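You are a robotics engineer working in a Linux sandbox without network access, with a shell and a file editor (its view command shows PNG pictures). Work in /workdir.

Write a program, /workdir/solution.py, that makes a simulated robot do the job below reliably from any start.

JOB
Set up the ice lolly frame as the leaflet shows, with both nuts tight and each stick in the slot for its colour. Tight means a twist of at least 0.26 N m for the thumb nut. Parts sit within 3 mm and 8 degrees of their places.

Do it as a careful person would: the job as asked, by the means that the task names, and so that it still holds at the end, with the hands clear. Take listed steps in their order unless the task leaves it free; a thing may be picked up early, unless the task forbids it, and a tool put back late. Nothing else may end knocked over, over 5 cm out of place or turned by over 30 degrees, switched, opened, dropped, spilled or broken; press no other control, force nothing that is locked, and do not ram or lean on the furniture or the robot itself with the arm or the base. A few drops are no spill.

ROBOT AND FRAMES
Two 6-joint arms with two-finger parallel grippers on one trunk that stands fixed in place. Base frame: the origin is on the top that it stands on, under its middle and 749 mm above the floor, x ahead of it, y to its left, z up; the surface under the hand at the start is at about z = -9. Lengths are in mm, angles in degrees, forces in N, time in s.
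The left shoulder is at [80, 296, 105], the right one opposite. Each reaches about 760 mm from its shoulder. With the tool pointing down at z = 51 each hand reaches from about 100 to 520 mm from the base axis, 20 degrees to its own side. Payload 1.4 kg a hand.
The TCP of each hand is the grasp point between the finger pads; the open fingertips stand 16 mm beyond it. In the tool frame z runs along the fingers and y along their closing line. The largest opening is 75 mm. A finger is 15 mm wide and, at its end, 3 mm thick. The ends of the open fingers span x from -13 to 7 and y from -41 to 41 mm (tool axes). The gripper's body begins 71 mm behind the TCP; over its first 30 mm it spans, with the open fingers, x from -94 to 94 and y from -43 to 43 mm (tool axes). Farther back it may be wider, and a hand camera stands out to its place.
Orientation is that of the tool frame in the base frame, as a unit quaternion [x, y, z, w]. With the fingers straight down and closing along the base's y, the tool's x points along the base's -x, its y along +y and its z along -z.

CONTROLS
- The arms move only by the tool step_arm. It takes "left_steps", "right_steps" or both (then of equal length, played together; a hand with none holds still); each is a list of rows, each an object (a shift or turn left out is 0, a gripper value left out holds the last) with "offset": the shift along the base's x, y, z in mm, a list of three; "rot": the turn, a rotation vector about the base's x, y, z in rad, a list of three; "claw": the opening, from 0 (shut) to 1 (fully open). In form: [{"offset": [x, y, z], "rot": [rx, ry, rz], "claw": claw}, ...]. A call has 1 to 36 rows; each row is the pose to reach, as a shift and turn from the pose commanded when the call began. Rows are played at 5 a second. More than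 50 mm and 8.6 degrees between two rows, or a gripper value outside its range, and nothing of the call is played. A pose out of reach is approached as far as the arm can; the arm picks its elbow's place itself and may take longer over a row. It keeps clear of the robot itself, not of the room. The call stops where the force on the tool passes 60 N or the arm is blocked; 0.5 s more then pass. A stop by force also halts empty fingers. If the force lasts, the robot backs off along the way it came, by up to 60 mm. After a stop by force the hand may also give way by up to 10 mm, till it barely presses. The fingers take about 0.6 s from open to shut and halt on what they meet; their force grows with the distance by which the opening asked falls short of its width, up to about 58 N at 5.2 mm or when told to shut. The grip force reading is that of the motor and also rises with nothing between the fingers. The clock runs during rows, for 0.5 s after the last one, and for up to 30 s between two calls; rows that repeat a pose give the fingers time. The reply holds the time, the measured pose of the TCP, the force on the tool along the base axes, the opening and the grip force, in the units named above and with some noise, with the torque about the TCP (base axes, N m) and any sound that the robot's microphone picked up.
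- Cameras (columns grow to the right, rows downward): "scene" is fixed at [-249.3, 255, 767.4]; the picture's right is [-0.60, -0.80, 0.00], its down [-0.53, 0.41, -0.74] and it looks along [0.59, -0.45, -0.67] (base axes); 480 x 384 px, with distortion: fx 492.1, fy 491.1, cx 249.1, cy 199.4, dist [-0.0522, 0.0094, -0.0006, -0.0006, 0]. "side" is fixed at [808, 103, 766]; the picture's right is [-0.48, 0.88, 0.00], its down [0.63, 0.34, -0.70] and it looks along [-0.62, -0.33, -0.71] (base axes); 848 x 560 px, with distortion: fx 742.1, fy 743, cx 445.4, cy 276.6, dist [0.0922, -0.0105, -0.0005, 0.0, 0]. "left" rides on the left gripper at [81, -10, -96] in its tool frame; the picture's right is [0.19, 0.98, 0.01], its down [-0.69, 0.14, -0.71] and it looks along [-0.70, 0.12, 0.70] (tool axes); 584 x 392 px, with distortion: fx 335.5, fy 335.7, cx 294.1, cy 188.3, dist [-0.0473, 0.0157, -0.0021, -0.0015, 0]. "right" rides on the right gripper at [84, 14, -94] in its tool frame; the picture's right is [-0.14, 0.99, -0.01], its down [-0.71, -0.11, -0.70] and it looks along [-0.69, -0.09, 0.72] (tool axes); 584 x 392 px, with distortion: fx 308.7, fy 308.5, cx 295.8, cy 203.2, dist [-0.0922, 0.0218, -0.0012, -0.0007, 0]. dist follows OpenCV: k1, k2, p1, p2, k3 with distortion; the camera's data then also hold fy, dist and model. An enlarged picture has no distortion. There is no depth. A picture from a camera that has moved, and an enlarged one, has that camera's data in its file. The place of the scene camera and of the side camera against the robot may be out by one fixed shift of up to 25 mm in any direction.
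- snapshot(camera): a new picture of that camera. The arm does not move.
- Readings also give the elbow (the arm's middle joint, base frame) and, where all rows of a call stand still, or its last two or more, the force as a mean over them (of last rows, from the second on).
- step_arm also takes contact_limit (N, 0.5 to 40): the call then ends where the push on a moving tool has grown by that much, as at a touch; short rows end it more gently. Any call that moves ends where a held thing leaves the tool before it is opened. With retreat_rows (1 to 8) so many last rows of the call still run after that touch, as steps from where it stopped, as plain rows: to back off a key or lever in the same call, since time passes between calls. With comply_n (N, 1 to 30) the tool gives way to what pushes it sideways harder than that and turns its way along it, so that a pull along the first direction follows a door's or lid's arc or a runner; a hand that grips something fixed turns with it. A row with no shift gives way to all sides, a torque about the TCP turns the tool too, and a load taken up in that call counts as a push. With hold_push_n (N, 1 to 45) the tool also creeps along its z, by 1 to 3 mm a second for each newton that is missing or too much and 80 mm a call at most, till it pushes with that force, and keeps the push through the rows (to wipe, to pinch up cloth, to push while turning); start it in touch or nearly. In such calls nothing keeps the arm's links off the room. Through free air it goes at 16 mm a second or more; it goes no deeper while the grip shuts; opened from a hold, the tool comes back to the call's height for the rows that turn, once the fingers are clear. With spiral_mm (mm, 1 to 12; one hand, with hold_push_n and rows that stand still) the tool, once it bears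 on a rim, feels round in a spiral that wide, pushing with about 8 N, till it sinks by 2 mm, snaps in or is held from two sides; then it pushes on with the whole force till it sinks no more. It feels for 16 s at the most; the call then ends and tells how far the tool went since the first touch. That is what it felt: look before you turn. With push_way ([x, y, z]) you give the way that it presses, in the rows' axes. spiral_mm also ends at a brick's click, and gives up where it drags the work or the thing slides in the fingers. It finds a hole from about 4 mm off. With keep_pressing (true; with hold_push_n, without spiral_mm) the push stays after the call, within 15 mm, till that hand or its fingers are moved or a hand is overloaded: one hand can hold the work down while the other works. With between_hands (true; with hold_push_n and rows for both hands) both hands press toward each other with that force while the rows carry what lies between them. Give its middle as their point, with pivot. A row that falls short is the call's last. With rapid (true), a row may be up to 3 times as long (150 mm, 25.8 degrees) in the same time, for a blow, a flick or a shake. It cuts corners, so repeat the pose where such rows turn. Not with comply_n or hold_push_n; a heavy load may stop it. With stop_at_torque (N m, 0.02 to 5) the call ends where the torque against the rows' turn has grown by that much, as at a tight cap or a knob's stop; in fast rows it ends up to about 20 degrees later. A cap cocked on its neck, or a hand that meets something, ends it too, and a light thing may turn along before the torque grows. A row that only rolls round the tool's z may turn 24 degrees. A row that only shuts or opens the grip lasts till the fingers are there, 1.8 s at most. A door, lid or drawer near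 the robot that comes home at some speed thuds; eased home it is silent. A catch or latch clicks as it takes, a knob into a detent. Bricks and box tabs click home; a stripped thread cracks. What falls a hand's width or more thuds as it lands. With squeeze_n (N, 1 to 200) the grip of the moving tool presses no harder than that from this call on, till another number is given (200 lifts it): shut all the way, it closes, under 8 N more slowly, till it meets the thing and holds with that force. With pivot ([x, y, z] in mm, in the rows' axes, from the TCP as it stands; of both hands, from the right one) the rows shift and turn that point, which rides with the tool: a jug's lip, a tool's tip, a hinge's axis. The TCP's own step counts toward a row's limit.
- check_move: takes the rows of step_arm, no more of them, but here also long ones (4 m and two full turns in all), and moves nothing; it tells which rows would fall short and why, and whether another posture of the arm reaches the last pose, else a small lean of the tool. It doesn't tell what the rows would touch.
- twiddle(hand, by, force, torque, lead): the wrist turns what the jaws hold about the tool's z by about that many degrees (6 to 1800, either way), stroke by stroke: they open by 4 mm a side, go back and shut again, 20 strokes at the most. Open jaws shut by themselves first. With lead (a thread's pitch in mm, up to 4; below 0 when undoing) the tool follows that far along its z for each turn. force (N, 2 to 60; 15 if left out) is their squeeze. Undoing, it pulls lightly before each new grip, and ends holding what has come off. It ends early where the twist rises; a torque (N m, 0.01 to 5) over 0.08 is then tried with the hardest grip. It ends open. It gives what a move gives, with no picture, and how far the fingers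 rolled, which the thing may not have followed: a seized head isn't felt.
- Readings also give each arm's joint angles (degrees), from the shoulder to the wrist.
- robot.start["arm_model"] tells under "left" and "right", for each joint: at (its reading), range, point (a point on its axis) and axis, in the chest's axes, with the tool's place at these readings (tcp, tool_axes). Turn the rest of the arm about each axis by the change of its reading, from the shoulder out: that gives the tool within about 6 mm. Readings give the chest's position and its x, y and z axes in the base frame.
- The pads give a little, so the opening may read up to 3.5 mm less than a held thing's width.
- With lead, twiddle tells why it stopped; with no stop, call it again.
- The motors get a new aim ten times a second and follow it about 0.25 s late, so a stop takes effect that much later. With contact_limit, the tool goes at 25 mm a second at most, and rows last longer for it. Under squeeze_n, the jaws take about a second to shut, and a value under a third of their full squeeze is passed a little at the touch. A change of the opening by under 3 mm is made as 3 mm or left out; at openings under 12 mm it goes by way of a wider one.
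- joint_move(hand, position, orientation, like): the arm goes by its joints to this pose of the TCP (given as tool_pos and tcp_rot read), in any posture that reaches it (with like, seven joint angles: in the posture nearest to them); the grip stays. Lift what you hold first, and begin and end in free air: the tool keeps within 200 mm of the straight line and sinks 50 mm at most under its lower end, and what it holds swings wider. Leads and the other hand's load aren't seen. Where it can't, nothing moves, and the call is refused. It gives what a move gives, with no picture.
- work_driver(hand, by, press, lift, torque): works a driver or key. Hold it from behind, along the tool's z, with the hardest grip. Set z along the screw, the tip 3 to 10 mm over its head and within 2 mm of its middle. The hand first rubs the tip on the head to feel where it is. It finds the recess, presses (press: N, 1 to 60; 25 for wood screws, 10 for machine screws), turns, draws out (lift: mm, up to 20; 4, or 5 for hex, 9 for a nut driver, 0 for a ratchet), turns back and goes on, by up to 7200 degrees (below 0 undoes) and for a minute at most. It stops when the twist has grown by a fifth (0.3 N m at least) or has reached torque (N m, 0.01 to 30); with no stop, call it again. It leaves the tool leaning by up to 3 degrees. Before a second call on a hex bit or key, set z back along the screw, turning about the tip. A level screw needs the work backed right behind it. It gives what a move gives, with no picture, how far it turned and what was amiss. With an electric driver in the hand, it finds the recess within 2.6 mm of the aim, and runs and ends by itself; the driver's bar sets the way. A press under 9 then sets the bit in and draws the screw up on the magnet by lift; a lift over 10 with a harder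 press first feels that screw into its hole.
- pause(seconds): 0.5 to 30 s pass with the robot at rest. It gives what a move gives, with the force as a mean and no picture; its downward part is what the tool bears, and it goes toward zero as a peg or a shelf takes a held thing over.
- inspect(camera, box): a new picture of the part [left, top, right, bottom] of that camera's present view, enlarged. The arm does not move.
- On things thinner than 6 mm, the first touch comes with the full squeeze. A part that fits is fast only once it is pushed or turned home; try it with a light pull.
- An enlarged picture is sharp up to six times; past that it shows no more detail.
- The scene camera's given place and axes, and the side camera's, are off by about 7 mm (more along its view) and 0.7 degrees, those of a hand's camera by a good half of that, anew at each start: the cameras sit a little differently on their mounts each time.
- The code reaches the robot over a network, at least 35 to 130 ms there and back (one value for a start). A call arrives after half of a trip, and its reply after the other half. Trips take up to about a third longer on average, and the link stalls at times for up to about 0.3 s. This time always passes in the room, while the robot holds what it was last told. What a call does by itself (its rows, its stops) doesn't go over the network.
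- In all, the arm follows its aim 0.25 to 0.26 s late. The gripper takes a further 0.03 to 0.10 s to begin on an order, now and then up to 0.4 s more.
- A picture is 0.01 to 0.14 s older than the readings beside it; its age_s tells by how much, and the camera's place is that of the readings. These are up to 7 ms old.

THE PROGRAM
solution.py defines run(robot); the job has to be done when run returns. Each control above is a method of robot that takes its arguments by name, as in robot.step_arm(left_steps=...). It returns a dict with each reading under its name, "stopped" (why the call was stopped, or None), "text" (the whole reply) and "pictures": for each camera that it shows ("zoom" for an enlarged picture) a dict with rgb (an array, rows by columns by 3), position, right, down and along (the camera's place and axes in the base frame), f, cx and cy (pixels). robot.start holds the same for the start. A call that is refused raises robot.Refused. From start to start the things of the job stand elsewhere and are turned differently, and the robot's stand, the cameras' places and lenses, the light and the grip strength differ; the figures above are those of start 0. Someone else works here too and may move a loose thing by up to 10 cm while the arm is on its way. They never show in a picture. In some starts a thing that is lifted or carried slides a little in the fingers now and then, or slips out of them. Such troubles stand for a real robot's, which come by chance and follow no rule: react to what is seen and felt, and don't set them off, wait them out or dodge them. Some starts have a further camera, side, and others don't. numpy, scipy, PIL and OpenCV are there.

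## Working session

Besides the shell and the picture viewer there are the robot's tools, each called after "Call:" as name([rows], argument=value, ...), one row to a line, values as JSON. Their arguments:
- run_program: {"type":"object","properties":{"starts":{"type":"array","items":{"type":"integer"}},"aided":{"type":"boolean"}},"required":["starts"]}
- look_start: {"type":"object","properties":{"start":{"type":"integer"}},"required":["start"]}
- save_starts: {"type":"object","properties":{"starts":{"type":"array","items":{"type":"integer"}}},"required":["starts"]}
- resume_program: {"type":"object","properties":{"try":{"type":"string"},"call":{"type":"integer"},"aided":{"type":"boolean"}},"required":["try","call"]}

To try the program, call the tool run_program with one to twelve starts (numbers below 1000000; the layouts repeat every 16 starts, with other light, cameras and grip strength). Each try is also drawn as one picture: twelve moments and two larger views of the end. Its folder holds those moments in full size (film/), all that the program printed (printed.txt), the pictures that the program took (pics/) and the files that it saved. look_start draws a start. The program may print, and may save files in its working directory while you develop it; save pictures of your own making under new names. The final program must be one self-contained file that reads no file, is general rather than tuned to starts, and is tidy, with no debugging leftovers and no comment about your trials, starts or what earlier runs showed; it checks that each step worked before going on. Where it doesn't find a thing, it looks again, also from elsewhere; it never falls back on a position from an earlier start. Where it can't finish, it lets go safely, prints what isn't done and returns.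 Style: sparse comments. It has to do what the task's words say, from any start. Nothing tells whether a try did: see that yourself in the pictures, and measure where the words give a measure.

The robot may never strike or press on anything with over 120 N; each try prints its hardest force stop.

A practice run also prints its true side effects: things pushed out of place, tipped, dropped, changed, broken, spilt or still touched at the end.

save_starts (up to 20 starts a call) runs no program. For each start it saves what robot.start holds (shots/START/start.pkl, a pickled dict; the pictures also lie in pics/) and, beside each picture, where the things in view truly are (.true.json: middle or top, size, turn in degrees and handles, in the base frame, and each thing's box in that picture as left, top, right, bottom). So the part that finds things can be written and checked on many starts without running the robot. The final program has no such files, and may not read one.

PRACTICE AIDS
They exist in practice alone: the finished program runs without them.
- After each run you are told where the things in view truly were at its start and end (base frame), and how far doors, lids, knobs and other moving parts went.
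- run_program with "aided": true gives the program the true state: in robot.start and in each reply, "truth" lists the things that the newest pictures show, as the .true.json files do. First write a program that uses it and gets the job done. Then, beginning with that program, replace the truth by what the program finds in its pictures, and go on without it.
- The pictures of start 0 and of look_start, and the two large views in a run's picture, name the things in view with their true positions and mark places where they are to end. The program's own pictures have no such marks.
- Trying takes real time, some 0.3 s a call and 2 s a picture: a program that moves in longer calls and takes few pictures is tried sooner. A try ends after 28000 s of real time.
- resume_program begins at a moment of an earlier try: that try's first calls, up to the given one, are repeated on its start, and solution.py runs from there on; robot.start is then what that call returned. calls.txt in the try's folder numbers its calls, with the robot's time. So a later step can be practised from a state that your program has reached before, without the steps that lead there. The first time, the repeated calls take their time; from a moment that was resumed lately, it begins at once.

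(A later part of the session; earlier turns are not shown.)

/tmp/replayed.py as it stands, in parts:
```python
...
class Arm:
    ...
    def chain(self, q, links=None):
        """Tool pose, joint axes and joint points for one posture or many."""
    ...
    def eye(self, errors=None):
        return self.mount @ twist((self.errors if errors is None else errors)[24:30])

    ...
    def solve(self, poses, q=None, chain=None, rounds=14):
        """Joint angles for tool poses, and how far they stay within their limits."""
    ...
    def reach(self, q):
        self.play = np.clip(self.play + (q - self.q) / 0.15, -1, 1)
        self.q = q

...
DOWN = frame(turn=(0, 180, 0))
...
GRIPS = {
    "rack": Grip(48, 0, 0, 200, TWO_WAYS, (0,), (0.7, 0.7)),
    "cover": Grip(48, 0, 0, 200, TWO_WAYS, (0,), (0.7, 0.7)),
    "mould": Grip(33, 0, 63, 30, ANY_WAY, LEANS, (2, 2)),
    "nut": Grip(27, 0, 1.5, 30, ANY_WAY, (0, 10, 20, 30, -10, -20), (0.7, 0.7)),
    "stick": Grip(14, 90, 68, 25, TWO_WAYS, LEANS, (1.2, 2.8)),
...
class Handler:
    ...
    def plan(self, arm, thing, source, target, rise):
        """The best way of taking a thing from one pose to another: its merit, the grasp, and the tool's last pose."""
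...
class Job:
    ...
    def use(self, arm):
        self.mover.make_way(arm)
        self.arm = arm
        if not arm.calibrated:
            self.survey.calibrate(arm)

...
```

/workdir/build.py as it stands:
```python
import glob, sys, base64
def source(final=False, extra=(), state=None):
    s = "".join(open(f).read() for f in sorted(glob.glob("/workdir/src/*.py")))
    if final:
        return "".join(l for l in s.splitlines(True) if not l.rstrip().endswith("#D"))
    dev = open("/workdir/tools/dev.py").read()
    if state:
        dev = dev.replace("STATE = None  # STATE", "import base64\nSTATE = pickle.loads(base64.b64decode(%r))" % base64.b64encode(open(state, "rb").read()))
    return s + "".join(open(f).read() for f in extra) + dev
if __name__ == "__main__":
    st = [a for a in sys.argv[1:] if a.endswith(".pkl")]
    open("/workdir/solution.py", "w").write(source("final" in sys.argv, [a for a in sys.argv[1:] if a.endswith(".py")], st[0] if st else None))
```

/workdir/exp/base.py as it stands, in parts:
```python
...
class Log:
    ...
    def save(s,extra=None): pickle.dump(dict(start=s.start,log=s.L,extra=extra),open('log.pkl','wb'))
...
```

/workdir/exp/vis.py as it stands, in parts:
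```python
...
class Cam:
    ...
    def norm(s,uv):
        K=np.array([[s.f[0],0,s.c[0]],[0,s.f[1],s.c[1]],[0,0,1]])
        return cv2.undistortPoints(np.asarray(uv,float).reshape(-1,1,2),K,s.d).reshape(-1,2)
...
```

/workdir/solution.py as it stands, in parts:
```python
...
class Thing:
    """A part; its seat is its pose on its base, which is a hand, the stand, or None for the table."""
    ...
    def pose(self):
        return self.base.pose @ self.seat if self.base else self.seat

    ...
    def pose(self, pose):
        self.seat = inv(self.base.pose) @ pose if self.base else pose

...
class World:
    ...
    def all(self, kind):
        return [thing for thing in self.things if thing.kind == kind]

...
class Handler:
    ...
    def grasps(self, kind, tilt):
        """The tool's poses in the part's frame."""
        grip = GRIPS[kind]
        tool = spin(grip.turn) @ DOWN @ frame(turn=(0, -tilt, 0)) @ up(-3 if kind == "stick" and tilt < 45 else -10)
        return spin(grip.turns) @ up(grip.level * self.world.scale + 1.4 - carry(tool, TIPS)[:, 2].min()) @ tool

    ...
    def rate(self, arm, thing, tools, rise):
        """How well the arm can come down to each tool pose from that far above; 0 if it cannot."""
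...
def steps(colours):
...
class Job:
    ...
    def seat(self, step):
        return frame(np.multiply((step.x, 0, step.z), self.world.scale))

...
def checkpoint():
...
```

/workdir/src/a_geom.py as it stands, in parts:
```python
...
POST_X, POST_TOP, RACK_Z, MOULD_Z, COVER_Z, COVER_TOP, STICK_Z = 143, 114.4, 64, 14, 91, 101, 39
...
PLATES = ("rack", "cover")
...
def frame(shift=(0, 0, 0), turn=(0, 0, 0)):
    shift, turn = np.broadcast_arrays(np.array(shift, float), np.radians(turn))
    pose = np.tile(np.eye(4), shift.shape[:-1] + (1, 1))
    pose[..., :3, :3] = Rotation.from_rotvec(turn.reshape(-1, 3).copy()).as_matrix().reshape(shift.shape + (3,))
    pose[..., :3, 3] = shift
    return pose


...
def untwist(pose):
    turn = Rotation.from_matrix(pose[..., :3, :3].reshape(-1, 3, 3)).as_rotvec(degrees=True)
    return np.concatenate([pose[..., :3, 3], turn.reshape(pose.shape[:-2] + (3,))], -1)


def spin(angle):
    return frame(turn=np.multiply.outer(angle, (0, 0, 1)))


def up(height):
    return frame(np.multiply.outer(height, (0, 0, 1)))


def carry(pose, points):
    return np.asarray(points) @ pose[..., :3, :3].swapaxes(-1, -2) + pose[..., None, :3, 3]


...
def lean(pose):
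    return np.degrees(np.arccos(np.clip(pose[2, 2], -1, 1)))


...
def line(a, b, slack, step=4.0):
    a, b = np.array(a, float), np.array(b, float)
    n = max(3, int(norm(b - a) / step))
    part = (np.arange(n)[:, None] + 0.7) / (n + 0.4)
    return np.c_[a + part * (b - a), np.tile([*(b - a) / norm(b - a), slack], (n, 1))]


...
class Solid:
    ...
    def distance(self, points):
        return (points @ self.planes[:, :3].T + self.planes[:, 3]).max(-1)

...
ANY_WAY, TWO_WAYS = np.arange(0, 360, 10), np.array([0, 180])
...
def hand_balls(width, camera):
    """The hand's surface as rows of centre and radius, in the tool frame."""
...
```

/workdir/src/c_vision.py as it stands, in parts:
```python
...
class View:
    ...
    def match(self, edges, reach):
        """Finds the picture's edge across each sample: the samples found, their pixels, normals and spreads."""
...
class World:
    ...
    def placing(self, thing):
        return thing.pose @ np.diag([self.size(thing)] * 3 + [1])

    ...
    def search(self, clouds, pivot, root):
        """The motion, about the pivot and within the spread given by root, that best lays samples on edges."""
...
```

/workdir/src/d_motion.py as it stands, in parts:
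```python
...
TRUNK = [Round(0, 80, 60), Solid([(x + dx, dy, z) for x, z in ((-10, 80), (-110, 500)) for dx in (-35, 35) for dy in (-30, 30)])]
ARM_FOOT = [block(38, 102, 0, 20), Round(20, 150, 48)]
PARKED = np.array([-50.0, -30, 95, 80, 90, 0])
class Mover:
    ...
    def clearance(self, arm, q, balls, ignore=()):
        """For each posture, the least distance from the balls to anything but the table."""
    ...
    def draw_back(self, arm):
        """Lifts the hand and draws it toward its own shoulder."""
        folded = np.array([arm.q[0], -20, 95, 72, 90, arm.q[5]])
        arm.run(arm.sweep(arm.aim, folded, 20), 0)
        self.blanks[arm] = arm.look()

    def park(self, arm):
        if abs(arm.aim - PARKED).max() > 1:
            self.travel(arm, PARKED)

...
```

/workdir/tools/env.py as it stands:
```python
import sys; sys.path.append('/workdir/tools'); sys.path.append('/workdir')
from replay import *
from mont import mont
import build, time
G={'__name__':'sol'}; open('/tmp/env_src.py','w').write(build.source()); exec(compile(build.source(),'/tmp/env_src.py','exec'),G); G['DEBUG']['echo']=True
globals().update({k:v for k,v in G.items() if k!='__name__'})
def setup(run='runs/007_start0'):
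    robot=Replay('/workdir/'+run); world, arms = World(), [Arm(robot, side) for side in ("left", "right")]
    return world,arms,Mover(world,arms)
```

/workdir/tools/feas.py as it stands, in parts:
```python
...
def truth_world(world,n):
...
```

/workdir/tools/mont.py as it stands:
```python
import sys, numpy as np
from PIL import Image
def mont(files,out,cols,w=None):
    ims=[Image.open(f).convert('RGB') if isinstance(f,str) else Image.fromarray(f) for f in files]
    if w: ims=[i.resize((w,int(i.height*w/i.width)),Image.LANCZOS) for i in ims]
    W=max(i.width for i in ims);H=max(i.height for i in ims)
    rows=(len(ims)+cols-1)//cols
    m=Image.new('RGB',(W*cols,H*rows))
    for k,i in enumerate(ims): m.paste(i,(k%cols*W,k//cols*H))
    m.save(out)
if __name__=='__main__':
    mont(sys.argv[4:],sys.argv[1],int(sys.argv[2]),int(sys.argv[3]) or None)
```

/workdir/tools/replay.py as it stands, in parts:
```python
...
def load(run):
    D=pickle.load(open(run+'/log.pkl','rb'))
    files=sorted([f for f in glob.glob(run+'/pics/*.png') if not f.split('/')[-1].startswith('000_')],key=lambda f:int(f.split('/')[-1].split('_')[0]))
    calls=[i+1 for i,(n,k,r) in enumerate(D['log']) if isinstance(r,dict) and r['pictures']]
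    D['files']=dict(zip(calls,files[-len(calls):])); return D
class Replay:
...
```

View /workdir/runs/020_start20/film.png

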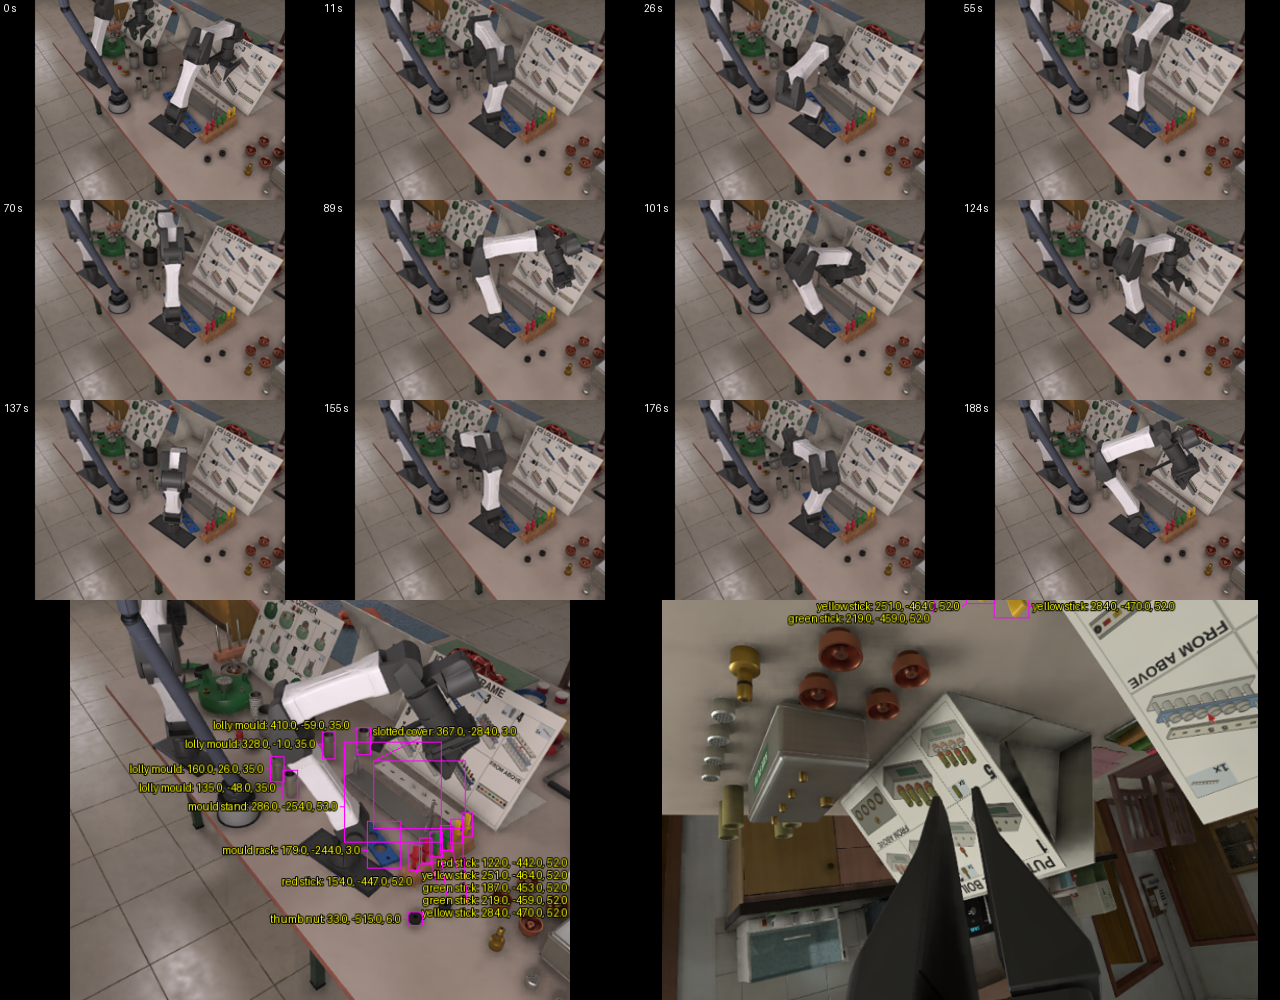

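```bash
cd /workdir && export OMP_NUM_THREADS=1 && cat > /tmp/t1.py <<'E'
import sys; sys.path.append('/workdir/tools')
from replay import load
D=load('/workdir/runs/020_start21')
for c in (72,74,77,91):
    n,k,r=D['log'][c-1]; print(c,n,{a:b for a,b in k.items() if 'steps' not in a}); print('\n'.join(l for l in r['text'].split('\n') if 'left' not in l[:6] and 'chest' not in l)); print()
import glob,collections,re
C=collections.Counter()
for run in glob.glob('/workdir/runs/0[12]*_start*'):
    try: D=load(run)
    except Exception: continue
    for i,(n,k,r) in enumerate(D['log']):
        if isinstance(r,dict):
            for l in r['text'].split('\n'):
                if not re.match(r'(t:|left|right|chest|truth|picture|zoom)',l): C[re.sub(r'-?[\d.]+','#',l)[:170]]+=1
for l,c in C.most_common(40): print(c,l)
E
python3 /tmp/t1.py
```

```text
72 step_arm {'contact_limit': 11}
t: 174.3
right_tool_pos: [145.5, -194.9, 21.1]
right_tcp_rot: [0.741, -0.672, -0.003, 0.001]
right_ft_force: [0.0, -1.2, 2.1]
right_ft_torque: [-0.01, -0.01, -0.02]
right_gripper_width: 61.9
right_grasp_force: 0.1
right_joint angles: [61.1, -18.7, 0.0, 144.2, 54.5, 89.7, -34.5]
right_elbow: [29.0, -356.1, 354.8]
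right hand out of reach, approached as far as the arm can: row 2 (row 2: the arm would meet the robot's body; short by 6.0 mm and 0.0 degrees)
right joints allow a turn about the tool's z of: [0.0, 0.0]

74 step_arm {}
t: 175.6
right_tool_pos: [146.4, -195.2, 20.3]
right_tcp_rot: [0.74, -0.672, -0.003, 0.001]
right_ft_force: [-0.1, 1.2, 2.7]
right_ft_torque: [-0.03, 0.02, -0.01]
right_gripper_width: 61.9
right_grasp_force: 0.1
right_joint angles: [60.7, -18.5, 0.0, 144.4, 54.2, 89.7, -34.8]
right_elbow: [29.0, -356.1, 354.8]
right joints allow a turn about the tool's z of: [0.0, 0.0]

77 step_arm {'squeeze_n': 200}
t: 179.2
right_tool_pos: [146.1, -195.0, 19.5]
right_tcp_rot: [0.743, -0.67, -0.003, 0.001]
right_ft_force: [-0.7, -0.2, 0.6]
right_mean force: [0.16, -0.21, 0.03]
right_ft_torque: [0.0, 0.02, 0.0]
right_gripper_width: 0.0
right_grasp_force: 36.1
right_joint angles: [60.9, -18.5, 0.0, 144.5, 54.1, 89.7, -35.0]
right_elbow: [28.8, -355.9, 355.0]
right joints allow a turn about the tool's z of: [0.0, -60.0]

91 step_arm {}
t: 202.6
right_tool_pos: [377.9, -412.4, 262.3]
right_tcp_rot: [0.736, 0.64, 0.2, 0.098]
right_ft_force: [-3.7, 2.8, -4.0]
right_ft_torque: [-0.08, 0.01, 0.04]
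right_gripper_width: 0.0
right_grasp_force: 38.5
right_joint angles: [-35.5, 6.5, 0.0, 71.9, 84.5, 70.4, 65.4]
right_elbow: [101.1, -328.9, 367.0]
right joints allow a turn about the tool's z of: [50.0, -60.0]

5106 # times; it has an f, cx and cy of its own
112 taken
106 stopped in row # (right hand): the force on the tool changed by as much as was asked; the commanded pose now lies on the row's line, as far along as the tool got
44 stopped in row # (right hand): the torque grew by the amount asked; the commanded pose is now the measured one
14 heard: thud
4 stopped in row # (right hand): the held thing left the tool; the commanded pose is now the measured one
2 heard: thud, thud
2 the right forearm leant on something, up to # N
1 stopped in row # (left hand): the held thing left the tool; the commanded pose is now the measured one
```

```bash
cd /workdir && export OMP_NUM_THREADS=1 && cat > /tmp/t1.py <<'E'
import sys; sys.path.append('/workdir/tools')
from replay import load
import glob,collections,re
keys=collections.Counter()
for run in sorted(glob.glob('/workdir/runs/0*_start*')):
    try: D=load(run)
    except Exception: continue
    for i,(n,k,r) in enumerate(D['log']):
        if isinstance(r,dict):
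            keys.update(r.keys())
            if n=='check_move': print(run,i,r['text'][:300])
            for l in r['text'].split('\n'):
                if 'out of reach' in l or 'leant' in l or 'short' in l: 
                    s='left' if 'left_steps' in k else 'right'
                    print(run.split('/')[-1],i+1,r[s+'_tool_pos'],r[s+'_joint angles'],l[40:230] if 'reach' in l else l)
print(keys)
E
python3 /tmp/t1.py | cut -c1-330 | tail -40
```

```text
020_start21 72 [145.5, -194.9, 21.1] [61.1, -18.7, 0.0, 144.2, 54.5, 89.7, -34.5] ar as the arm can: row 2 (row 2: the arm would meet the robot's body; short by 6.0 mm and 0.0 degrees)
020_start21 130 [146.2, -195.3, 18.4] [60.6, -18.3, 0.0, 144.5, 53.8, 89.5, -34.9] ar as the arm can: row 2 (row 2: the arm would meet the robot's body; short by 3.0 mm and 0.0 degrees)
020_start25 267 [260.4, -246.1, 43.3] [49.3, 20.7, 0.0, 123.2, 68.9, 124.3, -39.6] the right forearm leant on something, up to 26 N
020_start25 268 [259.6, -245.9, 43.1] [49.5, 20.4, 0.0, 123.6, 68.6, 124.3, -39.4] the right forearm leant on something, up to 26 N
Counter({'stopped': 13721, 'text': 13721, 'pictures': 13721, 'truth': 13663, 't': 8149, 'left_tool_pos': 8149, 'left_tcp_rot': 8149, 'left_ft_force': 8149, 'left_ft_torque': 8149, 'left_gripper_width': 8149, 'left_grasp_force': 8149, 'left_joint angles': 8149, 'left_elbow': 8149, 'right_tool_pos': 8149, 'right_tcp_rot': 8149, 'r
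```

```bash
cd /workdir && export OMP_NUM_THREADS=1 && cat > exp/reach.py <<'E'


# ---- practice only: maps where the robot says the arm would meet itself
def run(robot):
    job = Job(robot)
    rng, data = np.random.default_rng(0), []
    for arm in job.arms:
        job.mover.draw_back(arm)
    job.mover.park(job.arms[0])
    arm = job.arms[1]
    origin = arm.chain(arm.aim)[0]
    while len(data) < 900:
        r, a = rng.uniform(90, 260), rng.uniform(-100, 100)
        tool = frame(arm.points[0] * (1, 1, 0) + spin(a)[:3, 0] * r + (0, 0, rng.choice([10, 15, 20, 70, 85]))) @ spin(rng.uniform(0, 360)) @ DOWN @ frame(turn=(0, rng.choice([0, 0, 0, 10, -10, 20, -20, 30, -30, 50, -50]), 0))
        q, room = arm.solve(np.array([up(40) @ tool, tool]), chain=arm.chain)
        if room.min() < 1:
            continue
        gap = job.mover.clearance(arm, q[1:], hand_balls(60, arm.mount[:3, 3]))[0]
        if gap < -25 or (gap > 29 and rng.random() < 0.85):
            continue
        poses = arm.chain(np.vstack([np.linspace(arm.aim, q[0], 4)[1:], q[1]]))[0]
        rows = [{"offset": (p - origin)[:3, 3].tolist(), "rot": np.radians(untwist(p @ inv(origin))[3:]).tolist(), "claw": 0.8} for p in poses]
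        try:
            rep = robot.check_move(right_steps=rows)
            data.append((tool, q, gap, {k: v for k, v in rep.items() if k != "pictures"}))
        except robot.Refused as e:
            data.append((tool, q, gap, str(e)))
    pickle.dump(data, open("reach.pkl", "wb"))
E
python3 build.py exp/reach.py
```

```text
(no output)
```

Call:
run_program(starts=[21], aided=true)

```text
start 21: the program ran to its end; ended at 85 s after 907 calls; force stops 0; side effects: none; picture: runs/021_start21/film.png
truly, at the start (base frame, mm): mould stand middle [307.0, -234.0, 50.0], turned -93.0 degrees; mould rack middle [198.0, -228.0, -2.0], turned -82.0 degrees; slotted cover middle [420.0, -188.0, -2.0], turned -91.0 degrees; lolly mould middle [207.0, -26.0, 31.0], turned -92.0 degrees; red stick middle [222.0, -444.0, 49.0], turned -90.0 degrees; lolly mould middle [323.0, 113.0, 31.0], turned -101.0 degrees; green stick middle [291.0, -444.0, 49.0], turned -90.0 degrees; lolly mould middle [267.0, -18.0, 31.0], turned -71.0 degrees; yellow stick middle [358.0, -443.0, 49.0], turned -90.0 degrees; lolly mould middle [186.0, 58.0, 31.0], turned -93.0 degrees; yellow stick middle [394.0, -443.0, 49.0], turned -90.0 degrees; lolly mould middle [333.0, -21.0, 31.0], turned -90.0 degrees; green stick middle [325.0, -443.0, 49.0], turned -90.0 degrees; lolly mould middle [460.0, 58.0, 31.0], turned -72.0 degrees; red stick middle [254.0, -444.0, 49.0], turned -90.0 degrees; thumb nut middle [232.0, -565.0, 1.0], turned -92.0 degrees
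truly, at the end (base frame, mm): mould stand middle [307.0, -234.0, 50.0], turned -93.0 degrees; mould rack middle [198.0, -228.0, -2.0], turned -82.0 degrees; slotted cover middle [420.0, -188.0, -2.0], turned -91.0 degrees; lolly mould middle [207.0, -26.0, 31.0], turned -92.0 degrees; red stick middle [222.0, -444.0, 49.0], turned -90.0 degrees; lolly mould middle [323.0, 113.0, 31.0], turned -101.0 degrees; green stick middle [291.0, -444.0, 49.0], turned -90.0 degrees; lolly mould middle [267.0, -18.0, 31.0], turned -71.0 degrees; yellow stick middle [358.0, -443.0, 49.0], turned -90.0 degrees; lolly mould middle [186.0, 58.0, 31.0], turned -93.0 degrees; yellow stick middle [394.0, -443.0, 49.0], turned -90.0 degrees; lolly mould middle [333.0, -21.0, 31.0], turned -90.0 degrees; green stick middle [325.0, -443.0, 49.0], turned -90.0 degrees; lolly mould middle [460.0, 58.0, 31.0], turned -72.0 degrees; red stick middle [254.0, -444.0, 49.0], turned -90.0 degrees; thumb nut middle [232.0, -565.0, 1.0], turned -92.0 degrees
```

```bash
cd /workdir && export OMP_NUM_THREADS=1 && cat > /tmp/t2.py <<'E'
import sys; sys.path.append('/workdir/tools')
from env import *
import collections,re
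data=pickle.load(open('runs/021_start21/reach.pkl','rb'))
C=collections.Counter()
for tool,q,gap,r in data:
    C[re.sub(r'-?\d+\.\d+','#',r['text'] if isinstance(r,dict) else 'REF '+r)[:260]]+=1
for l,c in C.most_common(14): print(c,repr(l))
print([r.keys() for *_,r in data if isinstance(r,dict)][0])
bad=np.array([isinstance(r,dict) and 'row 4' in r['text'] for *_,r in data]); ok=np.array([isinstance(r,dict) for *_,r in data]); gap=np.array([d[2] for d in data])
for lo in range(-25,31,5): m=ok&(gap>=lo)&(gap<lo+5); print(lo,m.sum(),bad[m].sum())
E
python3 /tmp/t2.py
```

```text
585 'every row is in reach'
106 "right hand would fall short: row 3, 4 (row 3: the arm would meet the robot's body; short by # mm and # degrees; no clear posture reaches the last pose from here; it does with the tool turned by [#, #, #] degrees about the base axes)"
81 "right hand would fall short: row 4 (row 4: the arm would meet the robot's body; short by # mm and # degrees; no clear posture reaches the last pose from here; it does with the tool turned by [#, #, #] degrees about the base axes)"
36 "right hand would fall short: row 3, 4 (row 3: the arm would meet the robot's body; short by # mm and # degrees; no clear posture reaches the last pose from here)"
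30 'right hand would fall short: row 3, 4 (row 3: joint 6 at its end (1 is at the shoulder); short by # mm and # degrees; another posture of the arm reaches the last pose)'
15 "right hand would fall short: row 3, 4 (row 3: the arm would meet the robot's body; short by # mm and # degrees; another posture of the arm reaches the last pose)"
14 "right hand would fall short: row 4 (row 4: the arm would meet the robot's body; short by # mm and # degrees; no clear posture reaches the last pose from here)"
7 'right hand would fall short: row 3, 4 (row 3: joint 6 at its end (1 is at the shoulder); short by # mm and # degrees; no clear posture reaches the last pose from here; it does with the tool turned by [#, #, #] degrees about the base axes)'
7 'right hand would fall short: row 3, 4 (row 3: joint 4 at its end (1 is at the shoulder); short by # mm and # degrees; another posture of the arm reaches the last pose)'
5 'right hand would fall short: row 3, 4 (row 3: joint 6 at its end (1 is at the shoulder); short by # mm and # degrees; no clear posture reaches the last pose from here)'
5 "right hand would fall short: row 3 (row 3: the arm would meet the robot's body; short by # mm and # degrees; another posture of the arm reaches the last pose)"
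4 "right hand would fall short: row 4 (row 4: the arm would meet the robot's body; short by # mm and # degrees; another posture of the arm reaches the last pose)"
3 'right hand would fall short: row 3, 4 (row 3: joint 4, 6 at its end (1 is at the shoulder); short by # mm and # degrees; another posture of the arm reaches the last pose)'
1 'right hand would fall short: row 3, 4 (row 3: joint 4 at its end (1 is at the shoulder); short by # mm and # degrees; no clear posture reaches the last pose from here; it does with the tool turned by [#, #, #] degrees about the base axes)'
dict_keys(['stopped', 'text', 'every row is in reach', 'truth'])
-25 36 6
-20 38 11
-15 56 5
-10 113 31
-5 68 13
0 87 15
5 69 11
10 72 5
15 81 2
20 75 0
25 60 0
30 145 0
```

```bash
cd /workdir && export OMP_NUM_THREADS=1 && cat > /tmp/t3.py <<'E'
import sys; sys.path.append('/workdir/tools')
from env import *
import re, matplotlib; matplotlib.use('Agg'); import matplotlib.pyplot as plt
E
python3 -c "import matplotlib" ; cat > /tmp/t3.py <<'E'
import sys; sys.path.append('/workdir/tools')
from env import *
import re
from scipy.optimize import minimize, differential_evolution
data=pickle.load(open('runs/021_start21/reach.pkl','rb'))
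world,arms,mover=setup('runs/021_start21'); arm=arms[1]; arms[0].q=PARKED.copy()
X=[];Y=[];S=[]
for tool,q,gap,r in data:
    t=r['text']
    if 'every row' in t: X.append(q[1]);Y.append(0);S.append(0)
    elif 'body' in t and 'no clear posture' in t: X.append(q[1]);Y.append(1);S.append(float(re.search(r'short by ([\d.]+)',t)[1]) if 'row 4 (row 4' in t else -1)
X,Y,S=np.array(X),np.array(Y,bool),np.array(S)
tools,_,J=arm.chain(X)
balls=hand_balls(60,arm.mount[:3,3]); P=carry(tools,balls[:,:3]); R=balls[:,3]
print(arm.points, arm.limits)
n=len(balls); groups=dict(tip=(balls[:,2]>-20)&(R==0),fing=(balls[:,2]<=-20)&(R==0),body=R==15,wrist=R==42,cam=(R==21)|(R==14))
def seg(P,a,b):
    t=np.clip(((P-a)*(b-a)).sum(-1,keepdims=True)/((b-a)**2).sum(-1,keepdims=True),0,1); return norm(P-a-t*(b-a),axis=-1)
L=P-arm.points[0]*(1,1,0)
obs=dict(foot=ARM_FOOT[0].distance(L),col=ARM_FOOT[1].distance(L),upper=seg(P,J[:,1:2],J[:,2:3])-38,trunk=np.min([s.distance(P) for s in TRUNK],0))
F={f'{g}-{o}':(d-R)[:,m].min(1) for g,m in groups.items() for o,d in obs.items()}
for k,f in F.items(): print(k,'min among ok %.1f %.1f'%(f[~Y].min(),np.percentile(f[~Y],1)),'bad below that',(f[Y]<f[~Y].min()).sum(),'of',Y.sum())
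pickle.dump((X,Y,S,tools,J),open('/tmp/reach2.pkl','wb'))
im=np.full((1000,1300,3),255,np.uint8)
for t,y in zip(tools,Y):
    if lean(t@DOWN)>1: continue
    o=0 if t[2,3]<40 else 650
    p=lambda v:(int(o+(v[0]+20)*1.8),int((-v[1]-20)*1.8))
    c=(255,0,0) if y else (0,160,0); cv2.circle(im,p(t[:3,3]),3,c,-1); cv2.line(im,p(t[:3,3]),p(t[:3,3]-12*t[:3,0]),c,1)
for o in (0,650): cv2.circle(im,p((60,-300)),int(48*1.8),(0,0,0))
Image.fromarray(im).save('/tmp/a.png')
E
python3 /tmp/t3.py
```

```text
[[  60.1 -300.1   64.1]
 [  70.4 -317.2  105. ]
 [  73.3 -322.   369. ]
 [ 203.1 -538.3  371.3]
 [ 223.5 -572.5  297.5]
 [ 203.  -538.9  262. ]] [[-148.  -88.    2.  -88.    2. -118.]
 [ 173.  118.  175.   88.  178.  118.]]
tip-foot min among ok -9.9 -7.1 bad below that 0 of 237
tip-col min among ok 3.7 14.5 bad below that 8 of 237
tip-upper min among ok -6.2 7.5 bad below that 0 of 237
tip-trunk min among ok -18.5 -8.4 bad below that 0 of 237
fing-foot min among ok -5.3 1.5 bad below that 12 of 237
fing-col min among ok -14.2 0.9 bad below that 22 of 237
fing-upper min among ok -15.8 -1.3 bad below that 3 of 237
fing-trunk min among ok -22.6 -9.0 bad below that 0 of 237
body-foot min among ok -1.8 9.2 bad below that 4 of 237
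body-col min among ok -6.6 4.2 bad below that 33 of 237
body-upper min among ok -0.3 5.2 bad below that 60 of 237
body-trunk min among ok -15.8 -8.1 bad below that 0 of 237
wrist-foot min among ok 9.6 29.9 bad below that 3 of 237
wrist-col min among ok 4.2 14.1 bad below that 47 of 237
wrist-upper min among ok 8.4 14.1 bad below that 58 of 237
wrist-trunk min among ok -2.2 8.9 bad below that 2 of 237
cam-foot min among ok 1.5 19.8 bad below that 4 of 237
cam-col min among ok -16.3 2.0 bad below that 14 of 237
cam-upper min among ok -15.1 -7.1 bad below that 18 of 237
cam-trunk min among ok -16.2 19.0 bad below that 0 of 237Traceback (most recent call last):
  File "<string>", line 1, in <module>
    import matplotlib
ModuleNotFoundError: No module named 'matplotlib'
```

View /tmp/a.png

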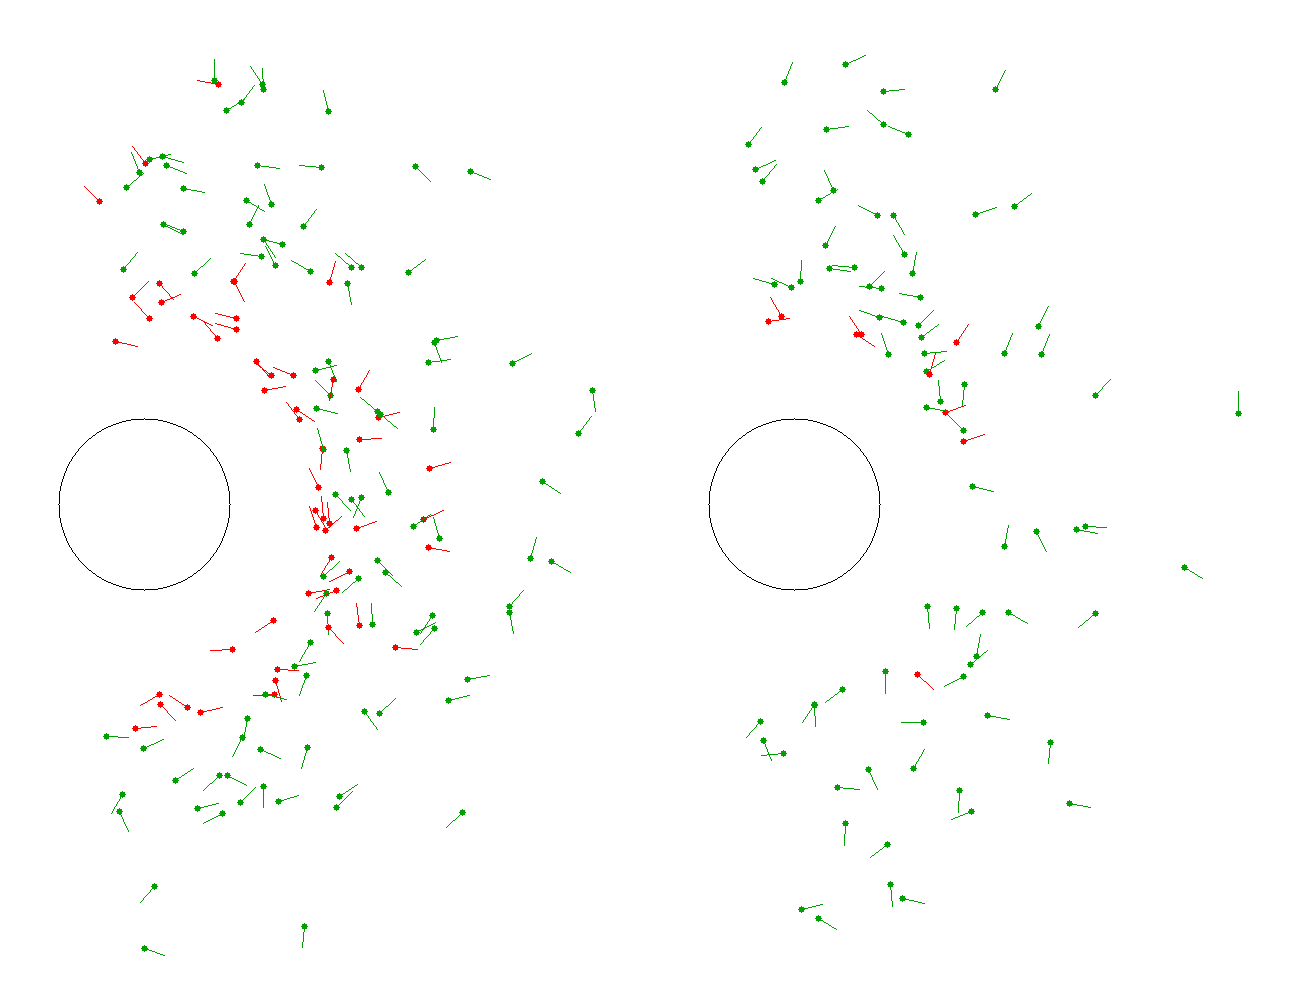

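```bash
cd /workdir && export OMP_NUM_THREADS=1 && cat > /tmp/t4.py <<'E'
import sys; sys.path.append('/workdir/tools')
from env import *
from scipy.optimize import minimize
X,Y,S,tools,J=pickle.load(open('/tmp/reach2.pkl','rb'))
world,arms,mover=setup('runs/021_start21'); arm=arms[1]; arms[0].q=PARKED.copy()
keep=norm(tools[:,:2,3],axis=1)>150; X,Y,S,tools,J=[a[keep] for a in (X,Y,S,tools,J)]
base=arm.points[0]*(1,1,0)
def feats(tools,pts): return norm((carry(tools,pts)-base)[...,:2],axis=-1)
for pts in ([(-44,0,-120)],[(-44,0,-170)],[(-44,0,-77)],[(0,0,0),(-44,0,-120)],[(0,0,-60),(-44,0,-170),(-85,0,-77)],[(0,0,0),(-44,0,-170),(-85,0,-77),(85,0,-77)],[(0,0,0),(0,0,-77),(-44,0,-120),(-44,0,-220),(-85,0,-77),(85,0,-77)]):
    F=feats(tools,pts)
    def cost(p): g=(F-p[1:]).min(1)/p[0]; return np.logaddexp(0,np.where(Y,g,-g)).sum()
    r=minimize(cost,np.r_[8,np.percentile(F[~Y],5,axis=0)],method='Powell'); g=(F-r.x[1:]).min(1)
    print(pts,r.x,'cost %.0f'%r.fun,'wrong',((g<0)!=Y).sum(),'of',len(Y),'max gap of bad %.0f'%g[Y].max(),'min gap ok %.0f'%g[~Y].min())
    for name,x,y,yaw in (('20',176.9,-244.4,-111),('21',146,-194,-84)):
        t=frame((x,y,12),(0,0,yaw))@spin(TWO_WAYS)@DOWN; print('    ',name,arm.solve(t)[1],(feats(t,pts)-r.x[1:]).min(1),mover.clearance(arm,arm.solve(t)[0],hand_balls(60,arm.mount[:3,3])))
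E
python3 /tmp/t4.py
```

```text
[(-44, 0, -120)] [ 32.3  125.27] cost 353 wrong 161 of 750 max gap of bad 118 min gap ok -31
     20 [-1.2  28.23] [-23.18  38.87] [-14.12   9.56]
     21 [-0.53 29.32] [-15.37  45.23] [-6.77  9.36]
[(-44, 0, -170)] [ 37.39 121.08] cost 363 wrong 165 of 750 max gap of bad 142 min gap ok -39
     20 [-1.2  28.23] [-18.99  43.06] [-14.12   9.56]
     21 [-0.53 29.32] [-11.18  49.42] [-6.77  9.36]
[(-44, 0, -77)] [ 30.24 128.29] cost 354 wrong 170 of 750 max gap of bad 98 min gap ok -34
     20 [-1.2  28.23] [-26.21  35.84] [-14.12   9.56]
     21 [-0.53 29.32] [-18.4  42.2] [-6.77  9.36]
[(0, 0, 0), (-44, 0, -120)] [ 21.41 105.4  118.71] cost 333 wrong 148 of 750 max gap of bad 73 min gap ok -25
     20 [-1.2  28.23] [-16.63  24.01] [-14.12   9.56]
     21 [-0.53 29.32] [-8.82 31.12] [-6.77  9.36]
[(0, 0, -60), (-44, 0, -170), (-85, 0, -77)] [ 18.87 113.82 110.64 110.31] cost 315 wrong 143 of 750 max gap of bad 78 min gap ok -31
     20 [-1.2  28.23] [-20.78  15.59] [-14.12   9.56]
     21 [-0.53 29.32] [-13.1  22.7] [-6.77  9.36]
[(0, 0, 0), (-44, 0, -170), (-85, 0, -77), (85, 0, -77)] [ 15.23 102.96 109.27 113.64  62.5 ] cost 299 wrong 141 of 750 max gap of bad 71 min gap ok -34
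     20 [-1.2  28.23] [-24.12  26.44] [-14.12   9.56]
     21 [-0.53 29.32] [-16.43  33.56] [-6.77  9.36]
[(0, 0, 0), (0, 0, -77), (-44, 0, -120), (-44, 0, -220), (-85, 0, -77), (85, 0, -77)] [ 15.05 100.03 104.2  111.56  98.11 111.3   62.48] cost 295 wrong 131 of 750 max gap of bad 74 min gap ok -34
     20 [-1.2  28.23] [-21.78  25.2 ] [-14.12   9.56]
     21 [-0.53 29.32] [-14.09  32.32] [-6.77  9.36]
```

```bash
cd /workdir && export OMP_NUM_THREADS=1 && cat >> tools/env.py <<'E'
def state(path):
    """A job as it stood at a checkpoint."""
    run=path.rsplit('/',1)[0]; S=pickle.load(open('/workdir/'+path,'rb')); job=Job(Replay('/workdir/'+run)); w,arms=job.world,job.arms
    w.scale=S['scale']; w.things=[Thing(k,seat,c) for k,c,seat,_ in S['things']]; bases=[None]+arms+w.things
    for t,(*_,b) in zip(w.things,S['things']): t.base=bases[b]
    for a,d in zip(arms,S['arms']): vars(a).update(d)
    job.arm,job.bench=arms[S['arm']],S['bench']; job.todo=steps(([None]*6+S['order'])[-6:])[-S['left']:]
    return job
E
cat > /tmp/t5.py <<'E'
import sys; sys.path.append('/workdir/tools')
from env import *
job=state('runs/020_start20/state_45.pkl'); w=job.world; h=job.handler; arm=job.arm
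rack,stand=w.all('rack')[0],w.all('stand')[0]; st=job.todo[0]
for p in (rack.pose,frame((173.57,-242.4,0),(0,0,-112.1)),frame((173.57,-242.4,-.46),(.08,-.47,-112.1))):
  for tilt in (0,10,-10,20,-20):
    g=h.grasps('rack',tilt); print(tilt,h.rate(arm,rack,p@g,45),h.rate(arm,rack,stand.pose@job.seat(st)@g,60))
E
python3 /tmp/t5.py; grep -n "def level" -A6 runs/020_start20/solution.py
```

```text
0 [0.   0.44] [0.82 0.86]
10 [0.   0.73] [0.58 0.91]
-10 [0.   0.71] [0.88 0.67]
20 [0.   0.86] [0.  0.9]
-20 [0.   0.83] [0.83 0.23]
0 [0. 0.] [0.82 0.86]
10 [0.   0.07] [0.58 0.91]
-10 [0.   0.25] [0.88 0.67]
20 [0.   0.58] [0.  0.9]
-20 [0.   0.67] [0.83 0.23]
0 [0. 0.] [0.82 0.86]
10 [0. 0.] [0.58 0.91]
-10 [0.   0.12] [0.88 0.67]
20 [0.   0.53] [0.  0.9]
-20 [0.   0.63] [0.83 0.23]
959:def level(thing):
960-    """Stands a thing squarely on the table if it nearly is; tells whether it is."""
961-    if flat := lean(thing.pose) < (3 if thing.kind in ("mould", "nut") else 1.5) and thing.pose[2, 3] < 3:
962-        thing.pose = frame(thing.pose[:3, 3] * (1, 1, 0), (0, 0, heading(thing.pose[:3, 0])))
963-    return flat
964-
965-
```

```bash
cd /workdir && export OMP_NUM_THREADS=1 && cat > tools/mc.py <<'E'
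import sys; sys.path.append('/workdir/tools')
from feas import *
def moved(world,mover,t,rng,margin=6):
    p0=t.pose
    pts=np.vstack([np.vstack([s.corners,s.fixed[:,:3]]) for s in t.solids])
    bodies=[(world.placing(o),o.solids) for o in world.things if o is not t]+[(np.eye(4),TRUNK)]+[(frame((*a.points[0,:2],0)),ARM_FOOT) for a in mover.arms]
    for _ in range(300):
        t.pose=frame(spin(rng.uniform(0,360))[:3,0]*rng.uniform(40,100))@p0
        P=carry(world.placing(t),pts); P[:,2]=P[:,2].clip(1)
        if min(s.distance(carry(inv(p),P)).min() for p,S in bodies for s in S)>margin: return True
    t.pose=p0; return False
if __name__=='__main__':
  job=Job(Replay('/workdir/runs/009_start2')); world,arms,mover,h=job.world,job.arms,job.mover,job.handler; rng=np.random.default_rng(0)
  for a in arms: a.q=a.aim=PARKED.copy(); a.calibrated=True
  if 'tilt' in sys.argv:
    for k in PLATES: GRIPS[k]=GRIPS[k]._replace(tilts=(0,10,-10,20,-20))
  res={}
  for n in range(16):
    stand=truth_world(world,n); s=world.scale; job.arm=arm=arms[int(stand.pose[1,3]<0)]
    for kind,x,z,e in (('rack',0,RACK_Z,POST_TOP),('cover',0,COVER_Z,POST_TOP)):
        t=world.all(kind)[0]; p0=t.pose
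        for i in range(12):
            t.pose=p0
            if not moved(world,mover,t,rng): continue
            target,rise=stand.pose@frame((x*s,0,z*s)),(e-z)*s+10
            m=h.plan(arm,t,t.pose,target,rise)[0]; d=0
            if m<.1 and hasattr(h,'plan_drag'): d=h.plan_drag(arm,t,target,rise)[0]
            res.setdefault(kind,[]).append((m,d))
            if max(m,d)<.02: print(n,kind,untwist(t.pose)[[0,1,5]],untwist(inv(stand.pose)@t.pose)[[0,1,5]],'%.2f'%h.plan(arms[arm is arms[0]],t,t.pose,target,rise)[0])
        t.pose=stand.pose@up(z*s)
  for k,v in res.items(): v=np.array(v); print(k,len(v),'none',(v[:,0]==0).mean(),'<.1',(v[:,0]<.1).mean(),'after drag',(v.max(1)<.02).mean())
E
time python3 tools/mc.py tilt | tail -60
```

```text
0 rack [ 137.34 -279.02  -84.  ] [  57.32 -212.69    5.  ] 0.00
1 cover [ 404.01 -197.6   -88.  ] [29.13 66.58 -1.  ] 0.00
1 cover [ 405.37 -214.37  -88.  ] [45.94 67.06 -1.  ] 0.00
1 cover [ 411.18 -214.96  -88.  ] [46.84 72.83 -1.  ] 0.00
1 cover [ 404.87 -214.71  -88.  ] [46.26 66.55 -1.  ] 0.00
1 cover [ 406.4  -210.28  -88.  ] [41.91 68.3  -1.  ] 0.00
1 cover [ 406.55 -195.06  -88.  ] [26.72 69.24 -1.  ] 0.00
2 cover [ 420.6  -100.19  -82.  ] [-77.6   74.65   3.  ] 0.00
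2 cover [419.82 -49.45 -82.  ] [-128.21   78.29    3.  ] 0.00
2 cover [416.25 -65.   -82.  ] [-113.03   73.38    3.  ] 0.00
5 rack [ 138.78 -259.6   -82.  ] [  34.37 -166.65   11.  ] 0.00
5 rack [ 150.1  -260.26  -82.  ] [  34.44 -155.31   11.  ] 0.00
5 rack [ 139.83 -269.6   -82.  ] [  44.3  -165.08   11.  ] 0.00
5 cover [ 380.64 -246.03  -91.  ] [ 8.16 74.17  2.  ] 0.00
5 cover [ 391.13 -103.88  -91.  ] [-134.34   77.2     2.  ] 0.00
5 cover [ 384.76 -242.3   -91.  ] [ 4.22 78.09  2.  ] 0.00
5 cover [ 379.12 -203.41  -91.  ] [-34.33  70.42   2.  ] 0.00
5 cover [ 379.19 -127.28  -91.  ] [-110.36   66.5     2.  ] 0.00
5 cover [ 377.97 -199.83  -91.  ] [-37.84  69.08   2.  ] 0.00
5 cover [ 390.11 -135.2   -91.  ] [-103.01   77.82    2.  ] 0.00
6 cover [ 389.47 -165.74  -91.  ] [-37.31  76.53  -4.  ] 0.00
7 rack [ 165.21 -299.03  -89.  ] [  80.92 -195.29   -2.  ] 0.00
7 cover [422.45 -91.99 -84.  ] [-112.37   72.43    3.  ] 0.00
7 cover [ 433.51 -189.72  -84.  ] [-14.2   78.36   3.  ] 0.00
7 cover [424.6  -92.58 -84.  ] [-111.67   74.54    3.  ] 0.00
8 cover [ 395.97 -190.89  -85.  ] [-13.74  78.23   4.  ] 0.00
9 cover [ 399.33 -122.67  -82.  ] [-47.55  72.66  -1.  ] 0.00
9 cover [385.08 -69.14 -82.  ] [-102.65   66.96   -1.  ] 0.00
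10 cover [ 406.26 -220.76  -85.  ] [30.66 73.76  2.  ] 0.00
11 cover [ 389.94 -316.08  -92.  ] [101.89  64.53   0.  ] 0.00
11 cover [ 387.74 -258.62  -92.  ] [44.54 60.33  0.  ] 0.00
12 rack [ 149.93 -171.44  -96.  ] [ -58.44 -148.65    2.  ] 0.00
12 cover [ 361.15 -333.96  -96.  ] [73.1  83.13  2.  ] 0.00
12 cover [ 372.7  -200.66  -96.  ] [-60.51  76.02   2.  ] 0.00
12 cover [ 372.15 -192.01  -96.  ] [-69.    74.27   2.  ] 0.00
12 cover [ 385.09 -166.68  -96.  ] [-95.88  83.55   2.  ] 0.00
12 cover [ 362.25 -303.01  -96.  ] [42.3  79.91  2.  ] 0.00
13 rack [ 220.71 -145.12  -91.  ] [-40.67 -70.01   0.  ] 0.00
14 cover [ 389.47 -246.19  -89.  ] [23.89 74.9   2.  ] 0.00
14 cover [ 387.89 -139.01  -89.  ] [-83.25  71.45   2.  ] 0.00
15 cover [412.04 213.73 -97.  ] [-78.32  82.11  -0.  ] 0.00
15 cover [391.88 159.34 -97.  ] [-21.88  68.72  -0.  ] 0.00
15 cover [415.62 229.98 -97.  ] [-94.88  83.68  -0.  ] 0.00
15 cover [407.32 206.27 -97.  ] [-70.34  78.33  -0.  ] 0.00
15 cover [410.4  217.07 -97.  ] [-81.44  80.07  -0.  ] 0.00
15 cover [416.72 232.74 -97.  ] [-97.76  84.43  -0.  ] 0.00
15 cover [409.1  200.68 -97.  ] [-65.01  80.78  -0.  ] 0.00
15 cover [414.18 225.64 -97.  ] [-90.4   82.78  -0.  ] 0.00
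rack 192 none 0.03125 <.1 0.052083333333333336 after drag 0.036458333333333336
cover 192 none 0.20833333333333334 <.1 0.24479166666666666 after drag 0.21354166666666666
real	0m37.546s
user	0m36.993s
sys	0m0.071s
```

```bash
cd /workdir && export OMP_NUM_THREADS=1 && cat > /tmp/t6.py <<'E'
import sys; sys.path.append('/workdir/tools')
from env import *
for run in ('018_start0','018_start7','018_start11','020_start25','020_start21'):
    D=load('runs/'+run); s='right'
    def P(r): return frame(r[s+'_tool_pos'],Rotation.from_quat(r[s+'_tcp_rot']).as_rotvec(degrees=True))
    aim=P(D['start']); E=[]
    for i,(n,k,r) in enumerate(D['log']):
        if n!='step_arm' or s+'_steps' not in k: continue
        row=k[s+'_steps'][-1]; new=frame(turn=np.degrees(row['rot']))@aim; new[:3,3]=aim[:3,3]+row['offset']
        aim=P(r) if r['stopped'] else new
        if not r['stopped'] and len(k)==1 and len(k[s+'_steps'])>7 and norm(row['offset'])>60: E.append([i,*(P(r)-aim)[:3,3],*untwist(P(r)@inv(aim))[3:]])
    E=np.array(E); print(run)
    for part in np.array_split(E,6): print('  ',int(part[0,0]),part[:,1:].mean(0),part[:,1:].std(0))
E
python3 /tmp/t6.py
```

```text
018_start0
   4 [ 0.06  0.1  -0.17 -0.07  0.01  0.04] [0.6  0.72 0.68 0.21 0.17 0.19]
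   51 [-0.05  0.14 -0.25  0.01  0.03 -0.08] [0.72 0.65 0.59 0.22 0.21 0.2 ]
   120 [-0.25  0.   -0.35  0.05  0.01 -0.07] [0.72 0.65 0.62 0.23 0.18 0.17]
   276 [-0.41  0.07 -0.01  0.    0.01 -0.07] [1.04 0.8  0.77 0.24 0.26 0.2 ]
   451 [-0.13  0.09 -0.08 -0.08  0.06  0.04] [0.72 0.62 0.78 0.19 0.15 0.2 ]
   569 [ 0.74 -0.35 -0.15  0.09  0.03 -0.01] [1.17 0.77 0.51 0.19 0.2  0.28]
018_start7
   4 [-0.04 -0.39 -0.24 -0.02  0.05  0.16] [0.67 0.78 1.01 0.29 0.12 0.18]
   30 [ 0.27 -0.2  -0.71  0.07 -0.03  0.1 ] [1.   1.11 1.07 0.24 0.19 0.15]
   78 [-0.2  -0.21 -0.19 -0.09 -0.19  0.06] [1.06 0.84 1.03 0.15 0.17 0.23]
   203 [-0.37 -0.71  0.1  -0.15 -0.05  0.05] [0.96 1.22 1.13 0.37 0.15 0.26]
   390 [-0.02 -0.7   0.01 -0.36 -0.08  0.93] [0.89 0.91 0.7  0.46 0.49 0.23]
   601 [-0.51 -0.12  0.28 -0.07 -0.17  1.28] [0.8  0.9  0.75 0.15 0.22 0.17]
018_start11
   4 [ 0.05  0.42 -0.2   0.04  0.04 -0.09] [0.64 0.54 0.47 0.22 0.19 0.2 ]
   30 [ 0.06  0.12  0.26 -0.04 -0.02  0.06] [0.77 0.85 0.77 0.21 0.15 0.22]
   76 [-0.06  0.09  0.27 -0.    0.04 -0.01] [0.7  0.59 0.31 0.14 0.11 0.18]
   195 [ 0.06  0.01  0.33 -0.08  0.02 -0.14] [0.76 0.6  1.03 0.13 0.24 0.16]
   271 [-0.28 -0.   -0.23 -0.42  0.07  0.89] [0.87 1.1  0.84 0.33 0.46 0.63]
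   568 [ 0.13  0.52  0.32 -0.34  0.2   1.1 ] [1.25 1.4  0.69 0.21 0.15 0.77]
020_start25
   4 [-0.1  -0.07 -0.22  0.01 -0.01 -0.02] [0.95 0.81 1.03 0.24 0.16 0.18]
   101 [ 0.23 -0.27  0.49  0.05  0.01 -0.13] [0.72 0.67 1.24 0.3  0.19 0.26]
   278 [ 0.95  0.29 -0.35 -0.06 -0.01 -0.51] [1.14 1.05 2.08 0.57 0.55 0.2 ]
   468 [ 0.68 -0.14  0.84  0.18 -0.1  -0.05] [0.93 1.15 1.02 0.57 0.35 0.54]
   874 [-0.    0.05 -0.43 -0.56 -0.37  0.9 ] [1.06 0.88 0.72 0.35 0.58 0.32]
   966 [ 0.72  0.65 -0.69 -0.03 -0.02  0.23] [1.04 1.01 0.83 0.29 0.22 0.45]
020_start21
   4 [ 0.04 -0.15 -0.03 -0.05  0.09  0.05] [0.53 0.38 0.41 0.19 0.11 0.21]
   27 [-0.13 -0.24 -0.19  0.01 -0.06  0.07] [0.52 0.83 0.47 0.16 0.15 0.19]
   44 [-0.6  -0.16  1.23  0.06  0.11  0.07] [0.21 0.72 3.46 0.14 0.14 0.15]
   83 [-0.25 -0.17 10.36 -0.06  0.    0.05] [0.5  0.56 0.57 0.23 0.15 0.22]
   111 [-0.02 -0.21  7.58 -0.03 -0.09  0.06] [0.61 0.9  4.65 0.17 0.25 0.18]
   144 [ 0.32 -0.35 -0.41 -0.07  0.02 -0.05] [0.43 0.68 0.81 0.21 0.22 0.12]
```

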